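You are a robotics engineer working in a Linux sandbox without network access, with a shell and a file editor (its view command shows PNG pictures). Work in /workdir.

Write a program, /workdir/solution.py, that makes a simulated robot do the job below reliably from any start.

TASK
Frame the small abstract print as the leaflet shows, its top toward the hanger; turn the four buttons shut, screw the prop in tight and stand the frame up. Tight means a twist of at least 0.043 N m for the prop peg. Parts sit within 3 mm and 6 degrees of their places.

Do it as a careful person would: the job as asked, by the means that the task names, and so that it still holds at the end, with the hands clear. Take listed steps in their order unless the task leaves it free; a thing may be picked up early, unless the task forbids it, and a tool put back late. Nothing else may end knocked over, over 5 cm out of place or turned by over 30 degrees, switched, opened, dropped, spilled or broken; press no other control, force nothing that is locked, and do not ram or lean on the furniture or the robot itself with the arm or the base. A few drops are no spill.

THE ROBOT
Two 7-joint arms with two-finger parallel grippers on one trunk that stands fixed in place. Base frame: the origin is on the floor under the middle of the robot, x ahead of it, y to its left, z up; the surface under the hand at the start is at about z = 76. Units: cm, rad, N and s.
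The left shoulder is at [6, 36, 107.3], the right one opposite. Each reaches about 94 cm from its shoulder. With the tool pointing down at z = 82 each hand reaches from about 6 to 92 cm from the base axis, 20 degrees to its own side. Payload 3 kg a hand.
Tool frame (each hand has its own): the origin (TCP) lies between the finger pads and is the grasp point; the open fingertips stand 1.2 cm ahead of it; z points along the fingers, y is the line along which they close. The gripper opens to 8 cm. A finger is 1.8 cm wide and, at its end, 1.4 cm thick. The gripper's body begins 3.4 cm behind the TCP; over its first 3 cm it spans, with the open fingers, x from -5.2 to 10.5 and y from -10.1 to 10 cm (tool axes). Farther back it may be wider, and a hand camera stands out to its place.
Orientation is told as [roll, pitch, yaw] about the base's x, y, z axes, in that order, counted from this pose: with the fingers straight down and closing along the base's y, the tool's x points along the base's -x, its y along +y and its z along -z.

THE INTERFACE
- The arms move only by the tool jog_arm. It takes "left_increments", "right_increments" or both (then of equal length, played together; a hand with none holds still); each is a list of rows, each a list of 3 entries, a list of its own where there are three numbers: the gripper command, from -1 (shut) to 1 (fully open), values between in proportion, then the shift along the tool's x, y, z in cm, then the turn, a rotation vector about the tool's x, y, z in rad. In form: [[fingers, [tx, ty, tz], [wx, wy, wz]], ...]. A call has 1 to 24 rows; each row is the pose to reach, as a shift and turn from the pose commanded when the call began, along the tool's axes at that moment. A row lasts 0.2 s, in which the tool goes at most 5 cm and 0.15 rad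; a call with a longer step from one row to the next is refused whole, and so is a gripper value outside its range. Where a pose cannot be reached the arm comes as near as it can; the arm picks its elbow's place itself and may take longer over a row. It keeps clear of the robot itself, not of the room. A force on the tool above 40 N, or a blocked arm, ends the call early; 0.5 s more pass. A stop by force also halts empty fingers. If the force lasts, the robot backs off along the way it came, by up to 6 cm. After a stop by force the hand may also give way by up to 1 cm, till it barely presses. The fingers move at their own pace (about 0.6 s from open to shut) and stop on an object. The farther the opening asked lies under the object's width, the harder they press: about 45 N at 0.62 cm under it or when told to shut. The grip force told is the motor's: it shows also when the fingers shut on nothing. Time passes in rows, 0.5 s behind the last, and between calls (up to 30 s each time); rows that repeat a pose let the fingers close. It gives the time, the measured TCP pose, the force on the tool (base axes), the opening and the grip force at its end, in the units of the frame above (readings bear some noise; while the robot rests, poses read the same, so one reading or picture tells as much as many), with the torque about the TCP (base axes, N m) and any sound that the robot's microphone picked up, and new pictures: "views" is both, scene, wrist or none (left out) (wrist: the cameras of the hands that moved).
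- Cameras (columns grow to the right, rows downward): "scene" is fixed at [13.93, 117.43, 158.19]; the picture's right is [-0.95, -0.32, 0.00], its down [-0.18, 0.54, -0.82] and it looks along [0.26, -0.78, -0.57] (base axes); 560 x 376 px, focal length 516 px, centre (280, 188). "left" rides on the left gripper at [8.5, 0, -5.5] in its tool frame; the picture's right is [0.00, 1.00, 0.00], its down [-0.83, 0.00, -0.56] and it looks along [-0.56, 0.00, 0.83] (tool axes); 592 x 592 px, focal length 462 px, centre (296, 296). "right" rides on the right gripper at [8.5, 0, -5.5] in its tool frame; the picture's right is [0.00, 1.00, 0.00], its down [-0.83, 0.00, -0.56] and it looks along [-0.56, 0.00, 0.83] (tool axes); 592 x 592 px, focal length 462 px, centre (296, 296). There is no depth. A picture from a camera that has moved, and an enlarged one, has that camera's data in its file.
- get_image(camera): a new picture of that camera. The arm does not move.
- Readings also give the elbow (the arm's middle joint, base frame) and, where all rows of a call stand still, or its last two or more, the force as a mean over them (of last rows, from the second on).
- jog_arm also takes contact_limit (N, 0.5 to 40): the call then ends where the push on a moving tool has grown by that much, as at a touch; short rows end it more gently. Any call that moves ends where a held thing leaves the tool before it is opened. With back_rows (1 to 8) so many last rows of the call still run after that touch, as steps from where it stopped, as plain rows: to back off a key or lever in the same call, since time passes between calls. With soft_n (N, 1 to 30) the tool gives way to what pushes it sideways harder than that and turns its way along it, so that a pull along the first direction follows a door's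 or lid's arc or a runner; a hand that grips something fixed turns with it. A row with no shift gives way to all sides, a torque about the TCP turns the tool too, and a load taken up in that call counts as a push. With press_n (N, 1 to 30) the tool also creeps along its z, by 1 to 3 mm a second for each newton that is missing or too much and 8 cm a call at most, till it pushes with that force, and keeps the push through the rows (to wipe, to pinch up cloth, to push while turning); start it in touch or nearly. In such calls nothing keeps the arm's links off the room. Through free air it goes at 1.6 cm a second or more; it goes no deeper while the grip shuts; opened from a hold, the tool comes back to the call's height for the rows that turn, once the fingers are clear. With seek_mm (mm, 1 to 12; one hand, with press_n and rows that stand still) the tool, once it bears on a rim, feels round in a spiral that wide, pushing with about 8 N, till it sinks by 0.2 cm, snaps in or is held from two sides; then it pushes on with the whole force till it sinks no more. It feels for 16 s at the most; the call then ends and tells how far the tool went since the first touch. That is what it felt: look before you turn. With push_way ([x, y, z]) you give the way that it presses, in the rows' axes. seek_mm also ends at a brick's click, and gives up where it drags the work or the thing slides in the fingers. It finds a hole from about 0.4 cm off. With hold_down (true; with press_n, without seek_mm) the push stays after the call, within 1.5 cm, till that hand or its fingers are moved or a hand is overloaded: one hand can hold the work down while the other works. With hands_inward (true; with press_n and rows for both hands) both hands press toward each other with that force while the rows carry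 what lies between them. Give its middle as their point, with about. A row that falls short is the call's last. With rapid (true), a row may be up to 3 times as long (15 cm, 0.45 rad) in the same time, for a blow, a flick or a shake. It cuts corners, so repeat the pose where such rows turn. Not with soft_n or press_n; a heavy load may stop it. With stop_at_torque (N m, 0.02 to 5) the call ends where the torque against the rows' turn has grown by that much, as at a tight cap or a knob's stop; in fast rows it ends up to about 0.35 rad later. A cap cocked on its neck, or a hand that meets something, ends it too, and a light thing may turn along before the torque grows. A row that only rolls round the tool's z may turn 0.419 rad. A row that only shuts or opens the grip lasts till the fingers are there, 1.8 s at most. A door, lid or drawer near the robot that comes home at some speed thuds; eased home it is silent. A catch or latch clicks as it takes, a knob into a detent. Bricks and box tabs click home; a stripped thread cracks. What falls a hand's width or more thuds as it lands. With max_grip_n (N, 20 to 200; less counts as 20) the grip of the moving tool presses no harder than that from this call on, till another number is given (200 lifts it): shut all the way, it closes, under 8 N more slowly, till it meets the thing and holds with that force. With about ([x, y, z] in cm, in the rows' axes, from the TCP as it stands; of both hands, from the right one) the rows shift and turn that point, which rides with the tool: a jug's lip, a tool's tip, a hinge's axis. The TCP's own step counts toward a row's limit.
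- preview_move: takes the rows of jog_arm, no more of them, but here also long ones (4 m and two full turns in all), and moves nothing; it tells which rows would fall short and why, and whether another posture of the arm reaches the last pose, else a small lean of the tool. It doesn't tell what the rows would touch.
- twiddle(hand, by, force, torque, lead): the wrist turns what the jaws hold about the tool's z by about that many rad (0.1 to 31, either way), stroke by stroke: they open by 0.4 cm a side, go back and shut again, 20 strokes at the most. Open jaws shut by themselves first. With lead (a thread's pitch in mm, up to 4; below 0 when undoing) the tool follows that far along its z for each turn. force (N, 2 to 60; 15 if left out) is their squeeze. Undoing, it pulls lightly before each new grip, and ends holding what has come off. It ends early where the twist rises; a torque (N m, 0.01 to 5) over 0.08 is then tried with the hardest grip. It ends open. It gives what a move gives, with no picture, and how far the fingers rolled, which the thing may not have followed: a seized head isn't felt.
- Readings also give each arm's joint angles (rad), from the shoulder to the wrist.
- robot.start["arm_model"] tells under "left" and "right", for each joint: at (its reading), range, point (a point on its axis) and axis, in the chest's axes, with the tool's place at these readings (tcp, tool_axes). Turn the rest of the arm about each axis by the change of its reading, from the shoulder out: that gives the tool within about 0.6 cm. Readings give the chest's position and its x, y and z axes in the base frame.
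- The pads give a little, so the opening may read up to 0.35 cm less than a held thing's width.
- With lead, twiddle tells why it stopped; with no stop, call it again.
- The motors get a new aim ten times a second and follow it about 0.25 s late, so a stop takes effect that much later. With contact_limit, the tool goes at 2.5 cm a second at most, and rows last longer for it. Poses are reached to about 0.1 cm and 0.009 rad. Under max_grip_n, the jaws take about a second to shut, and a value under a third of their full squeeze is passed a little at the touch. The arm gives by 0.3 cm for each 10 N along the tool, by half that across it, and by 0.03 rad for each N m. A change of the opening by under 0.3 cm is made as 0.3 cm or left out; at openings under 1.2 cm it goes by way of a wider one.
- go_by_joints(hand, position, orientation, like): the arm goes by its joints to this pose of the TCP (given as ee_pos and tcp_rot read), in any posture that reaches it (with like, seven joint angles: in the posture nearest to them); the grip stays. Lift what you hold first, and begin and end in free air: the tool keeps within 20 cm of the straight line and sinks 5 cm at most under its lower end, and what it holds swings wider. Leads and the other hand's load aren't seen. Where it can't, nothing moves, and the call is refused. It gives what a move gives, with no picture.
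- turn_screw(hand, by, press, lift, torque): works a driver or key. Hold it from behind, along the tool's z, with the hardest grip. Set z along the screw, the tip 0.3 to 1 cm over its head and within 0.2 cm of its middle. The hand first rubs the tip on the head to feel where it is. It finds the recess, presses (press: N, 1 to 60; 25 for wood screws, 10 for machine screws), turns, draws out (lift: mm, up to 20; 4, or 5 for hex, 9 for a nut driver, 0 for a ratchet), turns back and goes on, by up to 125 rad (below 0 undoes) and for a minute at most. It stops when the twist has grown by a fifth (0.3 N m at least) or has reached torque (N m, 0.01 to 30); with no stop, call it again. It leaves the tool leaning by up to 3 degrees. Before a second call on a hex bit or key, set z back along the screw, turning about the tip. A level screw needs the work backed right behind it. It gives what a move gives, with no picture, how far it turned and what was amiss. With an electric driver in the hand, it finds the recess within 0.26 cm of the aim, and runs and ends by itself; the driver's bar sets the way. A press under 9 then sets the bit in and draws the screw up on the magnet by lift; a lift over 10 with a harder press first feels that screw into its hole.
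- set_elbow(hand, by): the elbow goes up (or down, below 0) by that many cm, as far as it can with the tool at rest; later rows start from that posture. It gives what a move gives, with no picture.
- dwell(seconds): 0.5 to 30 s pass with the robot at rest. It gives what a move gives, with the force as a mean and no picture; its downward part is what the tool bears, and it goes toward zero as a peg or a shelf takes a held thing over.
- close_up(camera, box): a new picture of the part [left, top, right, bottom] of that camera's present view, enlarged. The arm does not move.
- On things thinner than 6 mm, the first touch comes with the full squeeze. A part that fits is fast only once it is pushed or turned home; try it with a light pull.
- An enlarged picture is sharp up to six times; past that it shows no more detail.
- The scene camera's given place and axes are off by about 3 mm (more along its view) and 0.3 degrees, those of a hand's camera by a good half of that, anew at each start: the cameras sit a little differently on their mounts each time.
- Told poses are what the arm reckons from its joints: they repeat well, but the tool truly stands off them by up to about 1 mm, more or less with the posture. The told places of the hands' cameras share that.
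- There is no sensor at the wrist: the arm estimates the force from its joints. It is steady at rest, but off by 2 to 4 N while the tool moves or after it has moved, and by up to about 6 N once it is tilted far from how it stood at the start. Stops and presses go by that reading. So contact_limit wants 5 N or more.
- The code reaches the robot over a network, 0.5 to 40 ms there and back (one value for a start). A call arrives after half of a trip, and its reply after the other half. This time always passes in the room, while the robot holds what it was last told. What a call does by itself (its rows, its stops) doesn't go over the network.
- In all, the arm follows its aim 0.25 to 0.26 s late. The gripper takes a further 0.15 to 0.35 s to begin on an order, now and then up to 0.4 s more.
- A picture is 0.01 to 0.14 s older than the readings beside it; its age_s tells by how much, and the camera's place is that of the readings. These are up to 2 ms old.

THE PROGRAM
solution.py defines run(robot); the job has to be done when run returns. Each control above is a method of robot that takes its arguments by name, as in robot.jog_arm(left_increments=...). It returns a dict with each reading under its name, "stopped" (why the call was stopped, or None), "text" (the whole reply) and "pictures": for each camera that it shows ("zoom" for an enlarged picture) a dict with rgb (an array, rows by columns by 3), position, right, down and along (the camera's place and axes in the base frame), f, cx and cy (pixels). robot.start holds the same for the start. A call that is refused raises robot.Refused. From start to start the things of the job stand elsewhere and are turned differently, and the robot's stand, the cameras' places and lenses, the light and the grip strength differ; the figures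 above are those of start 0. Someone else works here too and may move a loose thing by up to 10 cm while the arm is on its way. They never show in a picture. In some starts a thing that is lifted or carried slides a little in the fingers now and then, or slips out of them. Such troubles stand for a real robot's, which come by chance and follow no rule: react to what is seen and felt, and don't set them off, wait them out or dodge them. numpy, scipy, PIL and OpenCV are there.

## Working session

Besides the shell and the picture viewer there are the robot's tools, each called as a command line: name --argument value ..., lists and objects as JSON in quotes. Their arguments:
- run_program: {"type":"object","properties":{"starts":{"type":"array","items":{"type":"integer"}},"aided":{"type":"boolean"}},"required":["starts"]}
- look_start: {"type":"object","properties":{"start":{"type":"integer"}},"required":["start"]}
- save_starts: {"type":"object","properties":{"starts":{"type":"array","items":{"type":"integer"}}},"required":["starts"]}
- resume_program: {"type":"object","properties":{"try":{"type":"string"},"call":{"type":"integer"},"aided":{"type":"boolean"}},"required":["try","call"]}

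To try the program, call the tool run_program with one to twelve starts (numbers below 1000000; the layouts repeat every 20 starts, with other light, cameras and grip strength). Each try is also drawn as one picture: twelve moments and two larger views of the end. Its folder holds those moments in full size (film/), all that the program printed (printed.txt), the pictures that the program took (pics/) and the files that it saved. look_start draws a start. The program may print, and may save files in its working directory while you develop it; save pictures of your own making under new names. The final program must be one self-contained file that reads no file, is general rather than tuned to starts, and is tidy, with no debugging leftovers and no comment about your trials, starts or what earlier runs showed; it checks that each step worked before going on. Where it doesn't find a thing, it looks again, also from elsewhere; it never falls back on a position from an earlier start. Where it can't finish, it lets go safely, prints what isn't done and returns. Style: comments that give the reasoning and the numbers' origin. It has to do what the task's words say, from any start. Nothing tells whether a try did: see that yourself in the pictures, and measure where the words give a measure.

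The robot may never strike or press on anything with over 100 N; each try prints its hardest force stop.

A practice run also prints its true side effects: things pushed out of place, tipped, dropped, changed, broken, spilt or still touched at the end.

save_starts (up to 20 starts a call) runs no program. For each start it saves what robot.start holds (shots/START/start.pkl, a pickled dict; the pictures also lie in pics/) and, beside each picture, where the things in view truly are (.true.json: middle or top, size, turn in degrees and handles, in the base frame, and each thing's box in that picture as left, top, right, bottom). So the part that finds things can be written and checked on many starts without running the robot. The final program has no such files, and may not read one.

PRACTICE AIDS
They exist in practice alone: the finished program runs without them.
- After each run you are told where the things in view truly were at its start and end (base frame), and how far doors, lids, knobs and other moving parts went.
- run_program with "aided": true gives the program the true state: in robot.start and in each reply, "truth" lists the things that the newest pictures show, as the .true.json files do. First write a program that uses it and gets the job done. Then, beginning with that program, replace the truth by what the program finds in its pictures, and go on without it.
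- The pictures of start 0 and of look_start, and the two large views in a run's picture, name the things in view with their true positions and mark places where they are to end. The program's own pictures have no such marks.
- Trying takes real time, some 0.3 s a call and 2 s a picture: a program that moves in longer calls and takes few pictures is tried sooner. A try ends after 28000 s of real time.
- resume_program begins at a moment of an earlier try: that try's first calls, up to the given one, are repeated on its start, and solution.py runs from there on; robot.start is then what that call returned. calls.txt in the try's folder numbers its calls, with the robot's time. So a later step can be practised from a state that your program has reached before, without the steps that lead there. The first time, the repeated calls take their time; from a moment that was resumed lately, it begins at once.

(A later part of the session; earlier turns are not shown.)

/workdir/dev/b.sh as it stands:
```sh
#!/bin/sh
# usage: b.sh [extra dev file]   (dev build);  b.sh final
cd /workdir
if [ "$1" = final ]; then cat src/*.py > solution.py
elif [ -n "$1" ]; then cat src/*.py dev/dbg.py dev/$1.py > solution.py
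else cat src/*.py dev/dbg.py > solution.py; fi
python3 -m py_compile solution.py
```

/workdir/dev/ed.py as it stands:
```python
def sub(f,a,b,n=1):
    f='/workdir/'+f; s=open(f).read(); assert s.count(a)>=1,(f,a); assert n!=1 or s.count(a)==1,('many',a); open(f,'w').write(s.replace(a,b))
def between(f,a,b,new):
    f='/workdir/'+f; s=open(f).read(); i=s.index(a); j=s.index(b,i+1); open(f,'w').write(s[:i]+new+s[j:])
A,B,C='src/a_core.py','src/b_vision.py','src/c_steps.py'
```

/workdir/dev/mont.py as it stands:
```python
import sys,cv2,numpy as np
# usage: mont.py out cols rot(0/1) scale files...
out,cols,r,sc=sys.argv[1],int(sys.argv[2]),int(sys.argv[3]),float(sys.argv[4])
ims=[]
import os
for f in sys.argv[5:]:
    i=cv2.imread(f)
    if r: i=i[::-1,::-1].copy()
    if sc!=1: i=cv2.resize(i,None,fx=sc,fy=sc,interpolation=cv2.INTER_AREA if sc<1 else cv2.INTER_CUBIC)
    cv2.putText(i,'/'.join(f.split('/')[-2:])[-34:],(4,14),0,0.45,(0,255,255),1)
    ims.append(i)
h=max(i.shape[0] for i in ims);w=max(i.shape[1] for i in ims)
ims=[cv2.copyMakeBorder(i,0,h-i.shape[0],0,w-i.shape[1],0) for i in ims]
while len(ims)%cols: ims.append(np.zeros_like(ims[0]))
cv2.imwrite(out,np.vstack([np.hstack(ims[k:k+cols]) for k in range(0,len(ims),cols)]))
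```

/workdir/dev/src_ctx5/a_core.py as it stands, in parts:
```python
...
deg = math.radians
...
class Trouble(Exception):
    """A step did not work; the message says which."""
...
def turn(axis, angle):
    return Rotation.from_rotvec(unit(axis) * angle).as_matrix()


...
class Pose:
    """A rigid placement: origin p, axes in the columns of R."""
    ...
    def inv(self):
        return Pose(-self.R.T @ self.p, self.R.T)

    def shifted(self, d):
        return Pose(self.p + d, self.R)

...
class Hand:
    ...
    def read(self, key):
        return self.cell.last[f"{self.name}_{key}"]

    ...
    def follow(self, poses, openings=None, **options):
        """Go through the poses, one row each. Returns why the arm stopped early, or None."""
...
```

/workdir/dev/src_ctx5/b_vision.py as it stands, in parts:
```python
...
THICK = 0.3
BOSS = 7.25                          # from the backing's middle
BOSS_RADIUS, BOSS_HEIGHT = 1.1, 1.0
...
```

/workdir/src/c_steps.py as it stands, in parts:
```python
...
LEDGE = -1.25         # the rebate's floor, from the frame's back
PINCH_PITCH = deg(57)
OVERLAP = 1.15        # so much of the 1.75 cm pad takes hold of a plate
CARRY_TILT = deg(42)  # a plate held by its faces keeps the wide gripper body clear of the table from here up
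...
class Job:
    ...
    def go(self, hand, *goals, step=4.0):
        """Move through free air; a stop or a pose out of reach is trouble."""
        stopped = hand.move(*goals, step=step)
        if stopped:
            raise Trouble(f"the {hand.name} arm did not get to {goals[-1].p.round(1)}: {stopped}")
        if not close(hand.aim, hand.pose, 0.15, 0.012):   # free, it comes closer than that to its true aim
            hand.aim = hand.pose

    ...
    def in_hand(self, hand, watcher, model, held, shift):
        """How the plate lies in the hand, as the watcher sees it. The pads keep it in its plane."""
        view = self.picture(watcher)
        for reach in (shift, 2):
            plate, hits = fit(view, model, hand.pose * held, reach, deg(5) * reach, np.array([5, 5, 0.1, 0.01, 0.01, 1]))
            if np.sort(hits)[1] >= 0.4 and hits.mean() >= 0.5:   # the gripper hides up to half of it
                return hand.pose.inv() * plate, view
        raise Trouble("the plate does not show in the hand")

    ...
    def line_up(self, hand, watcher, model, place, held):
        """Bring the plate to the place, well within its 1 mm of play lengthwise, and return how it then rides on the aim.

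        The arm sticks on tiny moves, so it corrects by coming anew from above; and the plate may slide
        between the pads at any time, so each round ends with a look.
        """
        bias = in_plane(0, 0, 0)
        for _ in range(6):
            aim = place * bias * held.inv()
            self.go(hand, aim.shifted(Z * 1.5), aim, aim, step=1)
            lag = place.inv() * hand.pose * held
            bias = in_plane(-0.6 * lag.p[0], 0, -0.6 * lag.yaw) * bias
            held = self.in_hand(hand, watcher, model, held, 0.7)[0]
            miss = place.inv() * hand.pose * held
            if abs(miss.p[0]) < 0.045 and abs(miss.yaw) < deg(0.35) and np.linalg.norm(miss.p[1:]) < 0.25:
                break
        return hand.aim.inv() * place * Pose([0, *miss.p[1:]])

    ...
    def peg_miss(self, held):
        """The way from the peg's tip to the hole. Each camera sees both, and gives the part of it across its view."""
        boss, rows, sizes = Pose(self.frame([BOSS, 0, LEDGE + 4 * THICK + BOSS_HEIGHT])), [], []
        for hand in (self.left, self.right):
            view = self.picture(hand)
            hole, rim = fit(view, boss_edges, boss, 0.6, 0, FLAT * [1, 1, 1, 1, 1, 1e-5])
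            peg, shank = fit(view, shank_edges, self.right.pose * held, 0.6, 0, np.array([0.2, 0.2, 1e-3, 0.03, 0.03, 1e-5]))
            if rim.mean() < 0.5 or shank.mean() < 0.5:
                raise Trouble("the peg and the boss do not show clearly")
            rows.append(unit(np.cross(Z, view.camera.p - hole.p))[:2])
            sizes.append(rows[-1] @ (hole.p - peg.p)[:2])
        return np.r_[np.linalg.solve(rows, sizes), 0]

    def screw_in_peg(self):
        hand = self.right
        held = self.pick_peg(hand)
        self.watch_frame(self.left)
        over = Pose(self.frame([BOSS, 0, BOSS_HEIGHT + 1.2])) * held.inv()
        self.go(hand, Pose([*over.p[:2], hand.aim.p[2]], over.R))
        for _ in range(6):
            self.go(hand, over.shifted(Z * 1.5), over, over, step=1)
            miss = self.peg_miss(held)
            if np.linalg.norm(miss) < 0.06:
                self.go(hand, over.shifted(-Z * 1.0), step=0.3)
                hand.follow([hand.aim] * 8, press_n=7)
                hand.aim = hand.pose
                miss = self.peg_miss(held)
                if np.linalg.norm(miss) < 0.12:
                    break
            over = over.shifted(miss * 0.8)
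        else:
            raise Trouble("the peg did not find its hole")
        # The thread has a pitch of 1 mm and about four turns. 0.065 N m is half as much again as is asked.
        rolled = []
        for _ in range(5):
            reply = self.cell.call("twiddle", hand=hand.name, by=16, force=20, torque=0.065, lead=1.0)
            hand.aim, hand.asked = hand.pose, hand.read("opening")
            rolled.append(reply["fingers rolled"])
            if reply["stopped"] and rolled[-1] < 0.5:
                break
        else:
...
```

```bash
cd /workdir && tail -62 runs/036_start17/log.txt | sed 's/  */ /g' | cut -c1-170; echo; tail -45 runs/036_start9/log.txt | sed 's/  */ /g' | cut -c1-170
```

```text
233 r jog screw_in_peg [42.47 0.56 87.72] F [-0.4 0.8 2.4] w 1.12 q [0.4, 0.2, 0.4, 2.3, -0.2, 0.6, 0.9] 
234 pic left peg_miss<screw_in_peg
 fit boss_edges [42.54 0.48 79.15] -0.00 d [ 0.02 -0.01 -0. ] [-0. -0. -0.] [1. 1. 1. 0.75]
 fit shank_edges [42.68 0.37 80.42] -0.11 d [ 0.2 -0.19 0. ] [ 0.06 -0.23 -0. ] [0.5 1. ]
235 pic right peg_miss<screw_in_peg
 fit boss_edges [42.41 0.51 79.15] 0.00 d [-0.1 0.03 -0. ] [-0. 0. 0.] [0. 1. 1. 1.]
 fit shank_edges [42.9 0.52 80.42] -0.11 d [ 0.41 -0.04 0. ] [-0.28 -0.19 -0. ] [1. 1.]
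 pegmiss [-0.1 -0. 0. ]
236 r jog screw_in_peg [42.38 0.57 87.72] F [ 0.3 -0.4 0.7] w 1.12 q [0.4, 0.2, 0.4, 2.3, -0.2, 0.6, 0.9] 
237 pic left peg_miss<screw_in_peg
 fit boss_edges [42.53 0.49 79.15] -0.00 d [ 0.02 -0. -0. ] [ 0. 0. -0.] [0.67 1. 1. 0.75]
 fit shank_edges [42.81 -0.03 80.42] -0.12 d [ 0.41 -0.6 0. ] [ 0.46 -1.56 -0. ] [0.5 1. ]
238 pic right peg_miss<screw_in_peg
 fit boss_edges [42.42 0.53 79.15] -0.00 d [-0.1 0.04 -0. ] [-0. 0. -0.] [0.33 1. 1. 1. ]
 fit shank_edges [42.88 0.55 80.42] -0.11 d [ 0.48 -0.02 0. ] [-0.26 -0.33 -0. ] [1. 1.]
 pegmiss [-0.07 -0.02 0. ]
239 r jog screw_in_peg [42.34 0.56 87.7 ] F [-0.2 1.1 0.6] w 1.12 q [0.4, 0.2, 0.4, 2.3, -0.2, 0.6, 0.9] 
240 pic left peg_miss<screw_in_peg
 fit boss_edges [42.59 0.43 79.15] 0.00 d [ 0.07 -0.06 0. ] [-0. 0. 0.] [0.33 1. 1. 0. ]
 fit shank_edges [42.58 0.15 80.4 ] -0.12 d [ 0.23 -0.41 -0. ] [ 0.35 -0.92 -0. ] [0.5 1. ]
241 pic right peg_miss<screw_in_peg
 fit boss_edges [42.43 0.53 79.15] -0.00 d [-0.09 0.04 -0. ] [-0. 0. -0.] [0.67 1. 1. 1. ]
 fit shank_edges [42.84 0.54 80.4 ] -0.11 d [ 0.49 -0.02 0. ] [-0.24 -0.28 -0. ] [1. 1.]
 pegmiss [ 0.12 -0.01 0. ]
242 r jog screw_in_peg [42.43 0.53 87.69] F [-0.8 0.9 1.3] w 1.12 q [0.4, 0.2, 0.4, 2.3, -0.2, 0.6, 0.9] 
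243 pic left peg_miss<screw_in_peg
 fit boss_edges [42.53 0.48 79.15] -0.00 d [ 0.02 -0.01 -0. ] [ 0. 0. -0.] [1. 1. 1. 0.75]
 fit shank_edges [42.85 -0.08 80.39] -0.12 d [ 0.41 -0.61 0. ] [ 0.49 -1.59 -0. ] [0.5 1. ]
244 pic right peg_miss<screw_in_peg
 fit boss_edges [42.4 0.52 79.15] 0.00 d [-0.12 0.03 -0. ] [ 0. -0. 0.] [0. 1. 1. 1.]
 fit shank_edges [42.85 0.5 80.39] -0.11 d [ 0.41 -0.03 0. ] [-0.19 -0.19 0. ] [1. 1.]
 pegmiss [-0.12 0.02 0. ]
 T peg [42.4, 0.6, 84.5] -92.0 0 [80.4, 88.6]
245 r jog screw_in_peg [42.26 0.56 87.71] F [0.8 0.2 1.4] w 1.12 q [0.4, 0.2, 0.4, 2.3, -0.2, 0.6, 0.9] 
246 pic left peg_miss<screw_in_peg
 fit boss_edges [42.55 0.47 79.15] 0.00 d [ 0.03 -0.02 -0. ] [-0. 0. 0.] [0.33 1. 1. 0.75]
 fit shank_edges [42.64 0.23 80.41] -0.12 d [ 0.37 -0.32 0. ] [ 0.22 -1.19 0. ] [0.5 1. ]
247 pic right peg_miss<screw_in_peg
 fit boss_edges [42.42 0.54 79.15] 0.00 d [-0.09 0.05 -0. ] [-0. -0. 0.] [0.67 1. 1. 1. ]
 fit shank_edges [42.77 0.55 80.41] -0.11 d [ 0.5 -0. 0. ] [-0.12 -0.3 -0. ] [1. 1.]
 pegmiss [-0. -0.01 0. ]
 T peg [42.4, 0.6, 83.5] -92.0 0 [79.4, 87.7]
248 r jog screw_in_peg [42.27 0.59 86.76] F [0.1 0.7 2.4] w 1.12 q [0.4, 0.3, 0.4, 2.3, -0.2, 0.6, 0.9] 
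 T peg [42.4, 0.6, 83.1] -92.0 0 [78.9, 87.2]
249 r jog screw_in_peg [42.31 0.57 86.26] F [ 0.2 -0.5 6.8] w 1.12 q [0.4, 0.3, 0.4, 2.3, -0.2, 0.5, 0.9] 
250 pic left peg_miss<screw_in_peg
 fit boss_edges [42.43 0.56 79.15] -0.00 d [-0.09 0.07 -0. ] [-0. 0. -0.] [0.33 1. 0.8 0.5 ]
 fit shank_edges [42.71 0.17 78.96] -0.12 d [ 0.41 -0.4 0. ] [ 0.29 -1.77 0. ] [0.5 1. ]
251 pic right peg_miss<screw_in_peg
 fit boss_edges [42.33 0.56 79.15] -0.00 d [-0.18 0.07 -0. ] [-0. 0. -0.] [0.33 1. 1. 1. ]
 fit shank_edges [42.82 0.55 78.96] -0.11 d [ 0.53 -0.02 0. ] [-0.2 0.1 -0. ] [1. 1.]
 pegmiss [-0.14 0.01 0. ]
252 r jog let_go [42.34 0.6 86.27] F [0.6 0.7 2.1] w 1.12 q [0.4, 0.3, 0.4, 2.3, -0.2, 0.6, 0.9] stopped in row 2 (right hand): the force on the tool changed by as much a
253 r jog let_go [42.34 0.59 86.27] F [0.1 0.7 1. ] w 2.6 q [0.4, 0.3, 0.4, 2.3, -0.2, 0.6, 0.9] 
254 r jog let_go [ 42.22 0.56 106.04] F [-0.6 0.1 -2. ] w 2.6 q [0.4, -0.1, 0.4, 2.2, 0.0, 1.0, 0.8] 
255 r jog unwind<park [ 34.88 -36.02 116.66] F [ 2.5 2.2 -0.4] w 2.6 q [0.1, -0.7, -0.1, 2.4, -0.0, 1.6, 0.1] 
256 r go_ unwind<park [ 34.99 -35.97 116.67] F [-0.4 0.1 2. ] w 2.6 q [-0.1, -0.7, 0.1, 2.4, 0.0, 1.6, -0.1] 
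257 r jog park<let_go [ 34.99 -35.99 116.67] F [-0.5 0.1 2. ] w 2.6 q [-0.1, -0.7, 0.1, 2.4, 0.0, 1.6, -0.1] 
258 l jog let_go [ 35.46 17.12 106.05] F [-0.8 -0.7 0.5] w 7.63 q [-0.1, -0.6, 0.2, 2.9, 1.3, 1.4, 0.9] 
259 l jog unwind<park [ 34.9 12.02 116.67] F [-0.4 -0.3 -0.7] w 7.63 q [0.0, -0.5, 0.5, 2.2, 0.3, 1.6, 0.4] 
260 l go_ unwind<park [ 35.02 12.06 116.66] F [ 0.1 -0.6 -0.5] w 7.63 q [0.0, -0.5, 0.5, 2.2, 0.3, 1.6, 0.4] 
261 l jog park<let_go [ 34.89 36.04 116.66] F [-0.9 -1.1 -1.2] w 7.63 q [-0.1, -0.7, 0.1, 2.4, 0.0, 1.7, -0.1] 

 fit frame_edges [77.79 4.99 78.2 ] 0.22 d [-0.02 -0.13 0. ] [ 0. -0. -0.09] [1. 1. 1. 1.]
150 r jog unwind<park [ 34.96 -36.05 116.59] F [ 0.7 -0.8 -1.7] w 8.0 q [-0.1, -0.7, 0.1, 2.4, 0.0, 1.6, -0.1] 
151 r go_ unwind<park [ 34.96 -36.01 116.64] F [ 0.4 0.7 -0.4] w 8.0 q [-0.1, -0.7, 0.1, 2.4, 0.0, 1.6, -0.1] 
152 r jog park<pull_frame [ 34.97 -36.01 116.63] F [ 0.4 0.7 -0.4] w 8.0 q [-0.1, -0.7, 0.1, 2.4, 0.0, 1.6, -0.1] 
153 l jog pull_frame<put_backing [70.14 4.94 80.11] F [ 0.1 -1. 0.4] w 8.0 q [0.2, 0.9, 0.3, 1.5, -0.3, 0.8, 0.6] 
154 l jog pull_frame<put_backing [70.14 5. 79.1 ] F [ 0.6 -2.8 4. ] w 8.0 q [0.2, 0.9, 0.3, 1.5, -0.3, 0.8, 0.6] 
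 T frame [62.1, 5.0, 77.1] 90.0 0 [76.0, 78.3]
 T pane [62.1, 4.9, 77.1] -90.0 0 [77.0, 77.3]
 T mount [62.0, 4.9, 77.4] -90.0 0 [77.2, 77.5]
 T print [62.0, 4.9, 77.7] -90.0 180 [77.5, 77.8]
155 l jog pull_frame<put_backing [54.24 4.96 79.1 ] F [ 3.3 -1. 0.3] w 8.0 q [0.3, 0.6, 0.3, 2.1, -0.3, 0.5, 0.8] 
156 l jog pull_frame<put_backing [54.43 4.92 88.89] F [-1.2 1.7 -1.7] w 8.0 q [0.2, 0.4, 0.4, 2.1, -0.2, 0.7, 0.7] 
157 l jog look_down<measure [ 58.4 5.03 105.24] F [-0.7 -0.7 -1.3] w 8.0 q [0.1, 0.4, 0.4, 1.6, -0.0, 1.5, 0.6] 
158 pic left look_down<measure<measure_frame
 fit frame_edges [62.12 4.89 78.2 ] 0.20 d [-0.24 -0.09 0. ] [ 0. -0. -0.02] [1. 1. 1. 1.]
159 l jog unwind<park [ 35.1 11.99 116.67] F [-1.1 -2.8 -2.6] w 8.0 q [0.1, -0.5, 0.4, 2.2, 0.3, 1.6, 0.4] 
160 l go_ unwind<park [ 35. 12.05 116.67] F [ 0.8 -3.1 -1. ] w 8.0 q [0.0, -0.5, 0.5, 2.2, 0.3, 1.6, 0.4] 
161 l jog park<put_backing [ 34.91 36. 116.64] F [ 0. -2.1 -1.2] w 8.0 q [-0.1, -0.7, 0.1, 2.4, 0.1, 1.6, -0.1] 
162 r jog look_down<measure [ 59.44 -29.37 106.11] F [-1.4 1.3 -1.1] w 8.0 q [-0.1, 0.1, 0.2, 2.0, 0.0, 1.3, 0.1] 
163 pic right look_down<measure<measure_plate
 fit plain_edges [ 67.35 -29.36 78.9 ] 3.17 d [ 0.15 -0.01 -0. ] [-0. 0. -0.04] [0.83 1. 1. 1. ]
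164 r jog put_backing [ 74.61 -28.92 81.91] F [-0.4 0.7 0.3] w 4.0 q [-0.0, 0.8, 0.1, 1.6, -0.1, 0.8, 0.1] 
165 r jog put_backing [ 74.58 -28.94 80.37] F [-2. 1. 0.4] w 4.0 q [-0.0, 0.8, 0.1, 1.6, -0.1, 0.8, 0.1] 
166 r jog put_backing [ 74.58 -28.94 80.36] F [-2.1 1.2 0.5] w 1.95 q [-0.0, 0.8, 0.1, 1.6, -0.1, 0.8, 0.1] 
 T backing [67.3, -29.4, 84.2] 94.0 0 [83.5, 84.8]
167 r jog put_backing [ 74.55 -28.97 85.3 ] F [ 1. 2.2 -1.2] w 1.95 q [-0.0, 0.7, 0.1, 1.6, -0.1, 0.8, 0.1] 
168 l jog measure<measure_frame [ 62.04 21.41 101.21] F [-2.4 -0.3 0.1] w 8.0 q [-0.2, 0.3, 0.1, 2.1, 1.2, 1.3, 0.9] 
169 pic left measure<measure_frame<watch_frame
 fit frame_edges [62.14 4.99 78.2 ] 0.19 d [0.02 0.1 0. ] [-0. -0. -0.01] [1. 1. 1. 0.9]
 T backing [62.1, 5.2, 84.0] 91.0 5 [82.8, 85.2]
170 r jog hover<put_backing [69.35 5.23 85.17] F [-2.6 0.6 -1.1] w 1.95 q [0.4, 0.9, 0.2, 1.3, -0.1, 0.9, 0.6] 
171 pic left in_hand<hover<put_backing
 fit backing_edges [62.16 5.45 83.72] 0.66 d [0.06 0.12 0. ] [0.03 0.37 0.45] [0. 1. 1. 0.25]
 fit backing_edges [62.16 5.45 83.72] 0.65 d [0.06 0.12 0. ] [0.03 0.38 0.45] [0. 1. 1. 0.25]
 T backing [62.1, 5.3, 78.9] 91.0 4 [77.8, 80.0]
172 r jog let_go [69.39 5.29 79.96] F [-0.8 0.9 -0.9] w 1.96 q [0.4, 1.0, 0.2, 1.3, -0.1, 0.9, 0.6] stopped in row 23 (right hand): the force on the tool changed by as mu
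173 r jog let_go [69.39 5.3 79.98] F [-0.9 1. -0.3] w 3.46 q [0.4, 1.0, 0.2, 1.3, -0.1, 0.9, 0.6] 
174 r jog let_go [ 69.36 5.22 106.09] F [ 0.7 2.2 -3.2] w 3.46 q [0.4, 0.7, 0.2, 1.1, -0.1, 1.3, 0.6] 
175 r jog unwind<park [ 34.89 -36.05 116.57] F [-0.7 1.3 -0.6] w 3.46 q [0.0, -0.7, -0.0, 2.4, -0.0, 1.6, 0.0] 
176 r go_ unwind<park [ 34.94 -36.03 116.67] F [-0.3 1.9 -1. ] w 3.46 q [-0.1, -0.7, 0.1, 2.4, 0.0, 1.6, -0.1] 
177 r jog park<let_go [ 34.94 -36.03 116.67] F [-0.4 1.9 -1. ] w 3.46 q [-0.1, -0.7, 0.1, 2.4, 0.0, 1.6, -0.1] 
178 l jog let_go [ 61.98 21.34 105.99] F [-1. -0.4 -1.4] w 8.0 q [-0.2, 0.2, 0.1, 2.1, 1.2, 1.3, 0.9] 
179 l jog unwind<park [ 34.91 12.06 116.67] F [ 1.1 -1.6 -2.8] w 8.0 q [0.1, -0.5, 0.4, 2.2, 0.3, 1.6, 0.4] 
180 l go_ unwind<park [ 34.94 12.03 116.62] F [ 0.9 -2.3 0.9] w 8.0 q [0.0, -0.5, 0.5, 2.2, 0.3, 1.6, 0.4] 
181 l jog park<let_go [ 34.88 36. 116.68] F [-0.4 -3.1 -0.9] w 8.0 q [-0.1, -0.7, 0.1, 2.4, 0.0, 1.7, -0.1] 
```

```bash
cd /workdir && cat dev/pc.py dev/ov.py; python3 dev/pc.py 3 0.9 036_start17:237 036_start17:238 036_start9:171
```

```text
import sys,glob,subprocess
# usage: pc.py cols scale run:call run:call ...
def pics(run): return [f for f in sorted(glob.glob(f'/workdir/runs/{run}/pics/*.png')) if not f.split('/')[-1].startswith('000')]
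def bycall(run):
    calls=[int(l.split()[0]) for l in open(f'/workdir/runs/{run}/log.txt') if ' pic ' in l[:9]]
    return dict(zip(calls,pics(run)))
fs=[bycall(a.split(':')[0])[int(a.split(':')[1])] for a in sys.argv[3:]]
subprocess.run(['python3','/workdir/dev/mont.py','/tmp/m.png',sys.argv[1],'0',sys.argv[2]]+fs)
import sys,glob,json,re
src=''.join(open(f).read() for f in sorted(glob.glob('/workdir/src/*.py'))); exec(src)
np.set_printoptions(precision=2,suppress=True,linewidth=200)
I=Pose([0,0,0])
def pics(run): return [f for f in sorted(glob.glob(f'/workdir/runs/{run}/pics/*.png')) if not f.split('/')[-1].startswith('000')]
def pv(f,me=I):
    j=json.load(open(f[:-4]+'.json')); j['rgb']=cv2.imread(f)[...,::-1]; return View(j,me)
def piclines(run): return [l.split() for l in open(f'/workdir/runs/{run}/log.txt') if ' pic ' in l[:9]]
def bycall(run): return dict(zip([int(l[0]) for l in piclines(run)],pics(run)))
_me={}
def mount(run,cam):
    if (run,cam) not in _me:
        L=[l for l in piclines(run) if l[2]==cam and 'calibrate' in l[3] and not l[3].startswith('find')]; B=bycall(run)
        t=[l for l in open(f'/workdir/runs/{run}/log.txt') if 'T frame' in l][0]; c=eval(t[t.index('['):t.index(']')+1]); yaw=float(t[t.index(']')+1:].split()[0])
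        _me[run,cam]=calibrate([pv(B[int(l[0])]) for l in L],level(c[0],c[1],78.2,wrap(deg(yaw+90),math.pi)))[0]
    return _me[run,cam]
def view(run,call):
    f=bycall(run)[call]; return pv(f,mount(run,'left' if 'left' in f else 'right'))
def draw(v,model,pose,sc=3,pad=25):
    E=model(pose.inv()(v.camera.p)); P=np.array([v.project(pose(np.array([m-r,m+r]))) for m,r,o,t in E])
    lo=np.clip(P.reshape(-1,2).min(0)-pad,0,592).astype(int); hi=np.clip(P.reshape(-1,2).max(0)+pad,0,592).astype(int)
    im=cv2.resize(np.ascontiguousarray(v.rgb[lo[1]:hi[1],lo[0]:hi[0],::-1]).astype(np.uint8),None,fx=sc,fy=sc,interpolation=cv2.INTER_CUBIC)
    for a,b in (P-lo)*sc: cv2.line(im,tuple(np.rint(a).astype(int)),tuple(np.rint((a+b)/2).astype(int)),(0,0,255),1)
    return im
def show(ims,cols=9):
    h=max(i.shape[0] for i in ims); w=max(i.shape[1] for i in ims)
    ims=[cv2.copyMakeBorder(i,0,h-i.shape[0],0,w-i.shape[1],0) for i in ims]; cols=min(cols,len(ims))
    while len(ims)%cols: ims.append(np.zeros_like(ims[0]))
    cv2.imwrite('/tmp/m.png',np.vstack([np.hstack(ims[k:k+cols]) for k in range(0,len(ims),cols)]))
```

View /tmp/m.png

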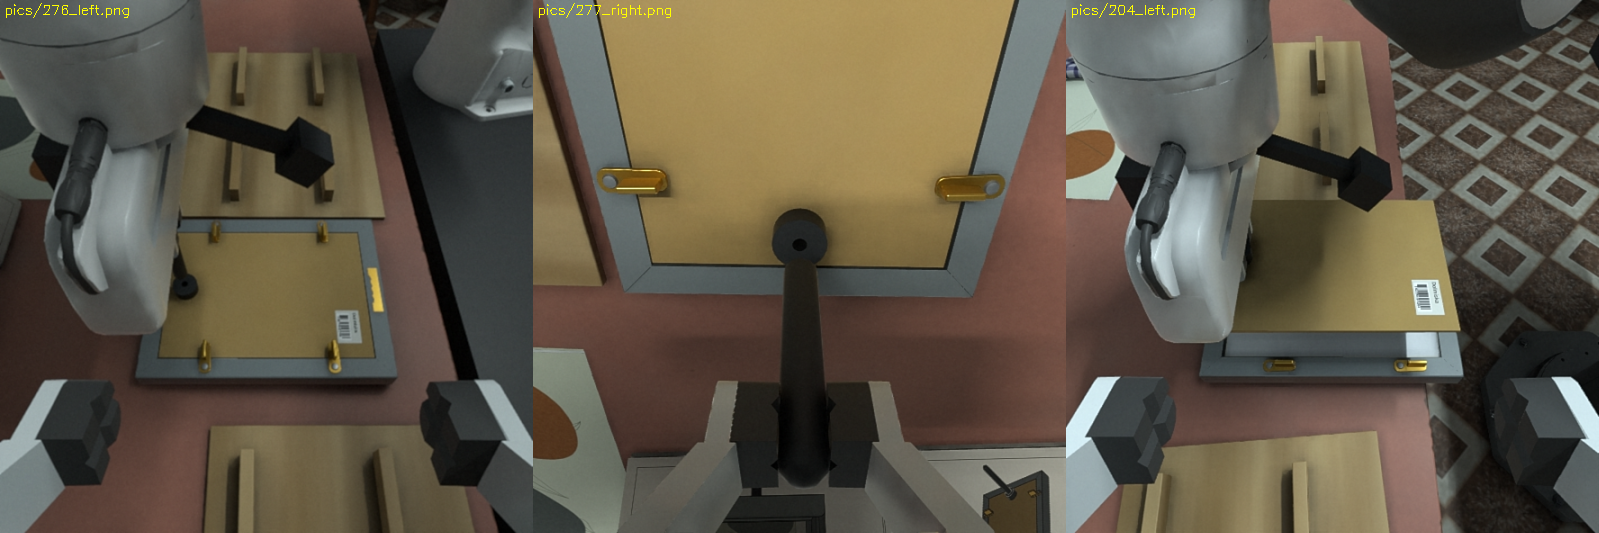

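```bash
cd /workdir && for r in 035_start17 035_start4 035_start2 036_start4 036_start1 036_start3 036_start5; do echo == $r; grep -E 'screw_in_peg \[|pegmiss|T peg|twi' runs/$r/log.txt | sed 's/  */ /g' | cut -c1-75 | grep -B7 -m1 ' twi' | grep -vE 'twi'; grep -E "fit shank" runs/$r/log.txt | sed 's/  */ /g' | tail -2|cut -c1-110; done
```

```text
== 035_start17
 pegmiss [-0.01 0.03 0. ]
 T peg [42.6, 0.2, 83.5] -92.0 0 [79.4, 87.6]
237 r jog screw_in_peg [42.5 0.19 86.73] F [-0.6 1. 1.4] w 1.08 q [0.4, 0.3
 T peg [42.6, 0.2, 83.1] -92.0 0 [78.9, 87.2]
238 r jog screw_in_peg [42.51 0.24 86.28] F [-0.6 0. 6.5] w 1.08 q [0.4, 0.
 pegmiss [-0.05 0.01 0. ]
 T peg [42.5, 0.2, 82.8] 71.0 0 [78.7, 86.9]
 fit shank_edges [42.97 -0.3 78.98] 0.17 d [ 0.48 -0.55 0. ] [ 0.37 -1.22 -0. ] [0. 1.]
 fit shank_edges [42.95 0.17 78.98] 0.17 d [ 0.45 -0.08 -0. ] [-0.26 0.07 0. ] [1. 1.]
== 035_start4
 pegmiss [0.02 0.02 0. ]
 T peg [44.9, -0.4, 83.6] -90.0 0 [79.5, 87.8]
238 r jog screw_in_peg [45.04 -0.43 86.74] F [2.8 0. 2.4] w 1.18 q [0.5, 0.
 T peg [45.0, -0.3, 83.1] -90.0 0 [78.9, 87.2]
239 r jog screw_in_peg [45.12 -0.34 86.18] F [ 1.5 -1.9 5.7] w 1.18 q [0.5,
 pegmiss [0.01 0. 0. ]
 T peg [45.1, -0.3, 82.8] 74.0 0 [78.7, 86.9]
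 fit shank_edges [45.35 -0.94 78.88] -0.12 d [ 0.24 -0.6 0. ] [-0.73 0.79 -0. ] [0.5 1. ]
 fit shank_edges [45.67 -0.36 78.88] -0.11 d [ 0.55 -0.02 -0. ] [-0.16 -0.18 0. ] [1. 1.]
== 035_start2
 pegmiss [0. 0. 0.]
 T peg [60.8, 13.6, 83.5] -95.0 0 [79.4, 87.6]
244 r jog screw_in_peg [60.97 13.61 86.71] F [ 1.3 -0.5 -0.9] w 1.08 q [0.7
 T peg [60.9, 13.7, 83.1] -95.0 0 [78.9, 87.2]
245 r jog screw_in_peg [61.02 13.65 86.29] F [-1.1 -1.1 7.9] w 1.08 q [0.7,
 pegmiss [ 0.07 -0. 0. ]
 T peg [61.0, 13.7, 82.8] 68.0 0 [78.7, 86.9]
 fit shank_edges [61.26 12.98 78.99] -0.11 d [ 0.23 -0.67 0. ] [0.02 0.12 0. ] [0.5 1. ]
 fit shank_edges [61.49 13.67 78.99] -0.11 d [0.46 0.02 0. ] [-0.17 0.05 -0. ] [1. 1.]
== 036_start4
 pegmiss [0. 0.01 0. ]
 T peg [44.6, -0.3, 83.6] -89.0 0 [79.5, 87.8]
234 r jog screw_in_peg [44.71 -0.3 86.66] F [ 0.9 -0.3 1. ] w 1.18 q [0.5, 
 T peg [44.6, -0.3, 83.1] -89.0 0 [78.9, 87.2]
235 r jog screw_in_peg [44.74 -0.28 86.12] F [ 0.1 -1. 5.8] w 1.18 q [0.5, 
 pegmiss [-0. 0.01 0. ]
 T peg [44.6, -0.4, 82.8] 74.0 0 [78.7, 86.9]
 fit shank_edges [44.97 -0.92 78.82] -0.12 d [ 0.25 -0.63 -0. ] [ 0.38 -0.56 -0. ] [1. 1.]
 fit shank_edges [45.29 -0.36 78.82] -0.11 d [ 0.57 -0.07 0. ] [-0.13 -0.1 -0. ] [1. 1.]
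== 036_start1
 pegmiss [-0.04 -0.03 0. ]
 T peg [44.4, 4.7, 83.5] -90.0 0 [79.4, 87.7]
254 r jog screw_in_peg [44.37 4.66 86.67] F [-0.3 -0.5 2.7] w 1.16 q [0.5, 
 T peg [44.4, 4.7, 83.1] -90.0 0 [78.9, 87.2]
255 r jog screw_in_peg [44.37 4.68 86.18] F [-0.5 -2.5 6.4] w 1.16 q [0.5, 
 pegmiss [-0.04 0.02 0. ]
 T peg [44.4, 4.5, 82.8] -178.0 0 [78.7, 87.0]
 fit shank_edges [44.67 4.07 78.88] -0.12 d [ 0.29 -0.62 0. ] [ 0.37 -0.75 0. ] [0.5 1. ]
 fit shank_edges [44.9 4.64 78.88] -0.12 d [ 0.51 -0.05 -0. ] [-0.49 0.23 -0. ] [1. 1.]
== 036_start3
 pegmiss [-0.03 0. 0. ]
 T peg [65.6, 0.4, 83.4] -90.0 0 [79.3, 87.6]
246 r jog screw_in_peg [65.47 0.47 86.66] F [-0.8 0.9 -1.5] w 1.13 q [0.6, 
 T peg [65.6, 0.5, 83.0] -89.0 0 [78.9, 87.2]
247 r jog screw_in_peg [65.49 0.55 86.27] F [-1.6 1.6 6.9] w 1.13 q [0.6, 0
 pegmiss [-0.04 0.01 0. ]
 T peg [65.7, 0.4, 82.8] 74.0 0 [78.7, 86.9]
 fit shank_edges [65.93 -0. 78.97] 0.11 d [ 0.44 -0.57 0. ] [ 0.69 -1.11 0. ] [1. 1.]
 fit shank_edges [65.96 0.44 78.97] 0.12 d [ 0.47 -0.13 -0. ] [-0.07 0.37 -0. ] [1. 1.]
== 036_start5
 pegmiss [ 0.02 -0.01 0. ]
 T peg [54.3, 18.5, 83.5] -87.0 0 [79.4, 87.6]
251 r jog screw_in_peg [54.17 18.5 86.72] F [1.1 0.7 0.3] w 1.16 q [0.8, 0.
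 T peg [54.3, 18.5, 83.1] -88.0 0 [78.9, 87.2]
252 r jog screw_in_peg [54.21 18.52 86.27] F [0.3 1.3 6. ] w 1.16 q [0.8, 0
 pegmiss [-0.12 0.01 0. ]
 T peg [54.2, 18.4, 82.8] 76.0 0 [78.7, 86.9]
 fit shank_edges [54.67 18.17 78.97] -0.19 d [ 0.46 -0.37 0. ] [ 0.89 -1.7 -0. ] [0. 1.]
 fit shank_edges [54.8 18.76 78.97] -0.17 d [ 0.58 0.22 -0. ] [-0.13 0.1 -0. ] [1. 1.]
```

```bash
cd /workdir && python3 - <<'E'
exec(open('/workdir/dev/ed.py').read())
sub(C,'''        over = Pose(self.frame([BOSS, 0, BOSS_HEIGHT + 1.2])) * held.inv()
''','''        # Turned by 15 degrees, the gripper's wide body does not hide the peg from the left camera.
        over = Pose(self.frame([BOSS, 0, BOSS_HEIGHT + 1.2]), turn(Z, -deg(15))) * held.inv()
''')
between(C,'''        for _ in range(6):
            self.go(hand, over.shifted(Z * 1.5), over, over, step=1)''','''        else:
            raise Trouble("the peg did not find its hole")''','''        for allowed in np.linspace(0.06, 0.15, 8):
            self.go(hand, over.shifted(Z * 1.5), over, over, step=1)
            miss = self.peg_miss(held)
            if np.linalg.norm(miss) < allowed:
                self.go(hand, over.shifted(-Z * 1.0), step=0.3)
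                hand.follow([hand.aim] * 8, press_n=7)
                hand.aim = hand.pose
                miss = self.peg_miss(held)
                # In the hole's mouth the tip stands 2 mm under the boss's top.
                if np.linalg.norm(miss) < 0.25 and self.frame.inv()((hand.pose * held).p)[2] < BOSS_TOP - 0.08:
                    break
            over = over.shifted(miss * 0.8)
''')
sub(C,'''Pose(self.frame([BOSS, 0, LEDGE + 4 * THICK + BOSS_HEIGHT]))''','''Pose(self.frame([BOSS, 0, BOSS_TOP]))''')
sub(C,'''PINCH_PITCH = deg(57)
''','''BOSS_TOP = LEDGE + 4 * THICK + BOSS_HEIGHT
PINCH_PITCH = deg(57)
''')
sub(C,'''            if np.sort(hits)[1] >= 0.4 and hits.mean() >= 0.5:   # the gripper hides up to half of it
''','''            # The gripper hides up to half of it; one end and one long side are enough to place it.
            if hits.reshape(2, 2).max(1).min() >= 0.6 and hits.mean() >= 0.45:
''')
E
grep -h -A2 'in_hand' runs/036_*/log.txt | grep fit | awk '{print $2, $(NF-3),$(NF-2),$(NF-1),$NF}' | sed 's/[][]//g' | sort | uniq -c | sort -k2,2 | head -70; dev/b.sh
```

```text
      1 backing_edges 0. 0.5 1. 0.75
      1 backing_edges 0. 0.83 0.88 0.75
      1 backing_edges 0. 0.83 0.88 0.88
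      1 backing_edges 0. 1. 1. 0.75
      1 backing_edges 0. 1. 1. 1.
      2 backing_edges 0. 1. 0.88 0.88
      2 backing_edges 0. 1. 1. 0.25
      2 backing_edges 0. 1. 1. 0.62
      4 backing_edges 0. 1. 1. 0.88
      1 cool_edges 0.17 0.88 1. 
      1 cool_edges 0.67 0.75 1. 
      1 cool_edges 0.67 0.88 1. 
      1 cool_edges 1. 1. 1. 0.88
      1 cool_edges 1. 1. 1. 1.
      2 cool_edges 0.67 1. 1. 
      2 cool_edges 1. 0.83 0.88 0.88
      2 cool_edges 1. 0.88 1. 
      2 cool_edges 1. 1. 0.88 0.88
      1 mount_edges 0.4 0.6 0.64 0.57
      1 mount_edges 0.4 0.7 0.71 0.79
      1 mount_edges 0.5 0.6 0.71 0.57
      1 mount_edges 0.7 0.6 0.57 0.57
      1 mount_edges 0.7 0.6 0.71 0.79
      1 mount_edges 0.7 0.7 0.79 0.86
      1 mount_edges 0.9 0.6 0.71 0.57
      1 mount_edges 0.9 0.6 0.93 0.57
      1 mount_edges 1. 0.7 0.86 0.64
      2 mount_edges 0.9 0.6 0.79 0.57
      2 mount_edges 0.9 0.6 0.86 0.57
      3 mount_edges 0.7 0.7 0.86 0.86
      1 plain_edges 0.83 1. 1. 
     15 plain_edges 1. 1. 1. 1.
```

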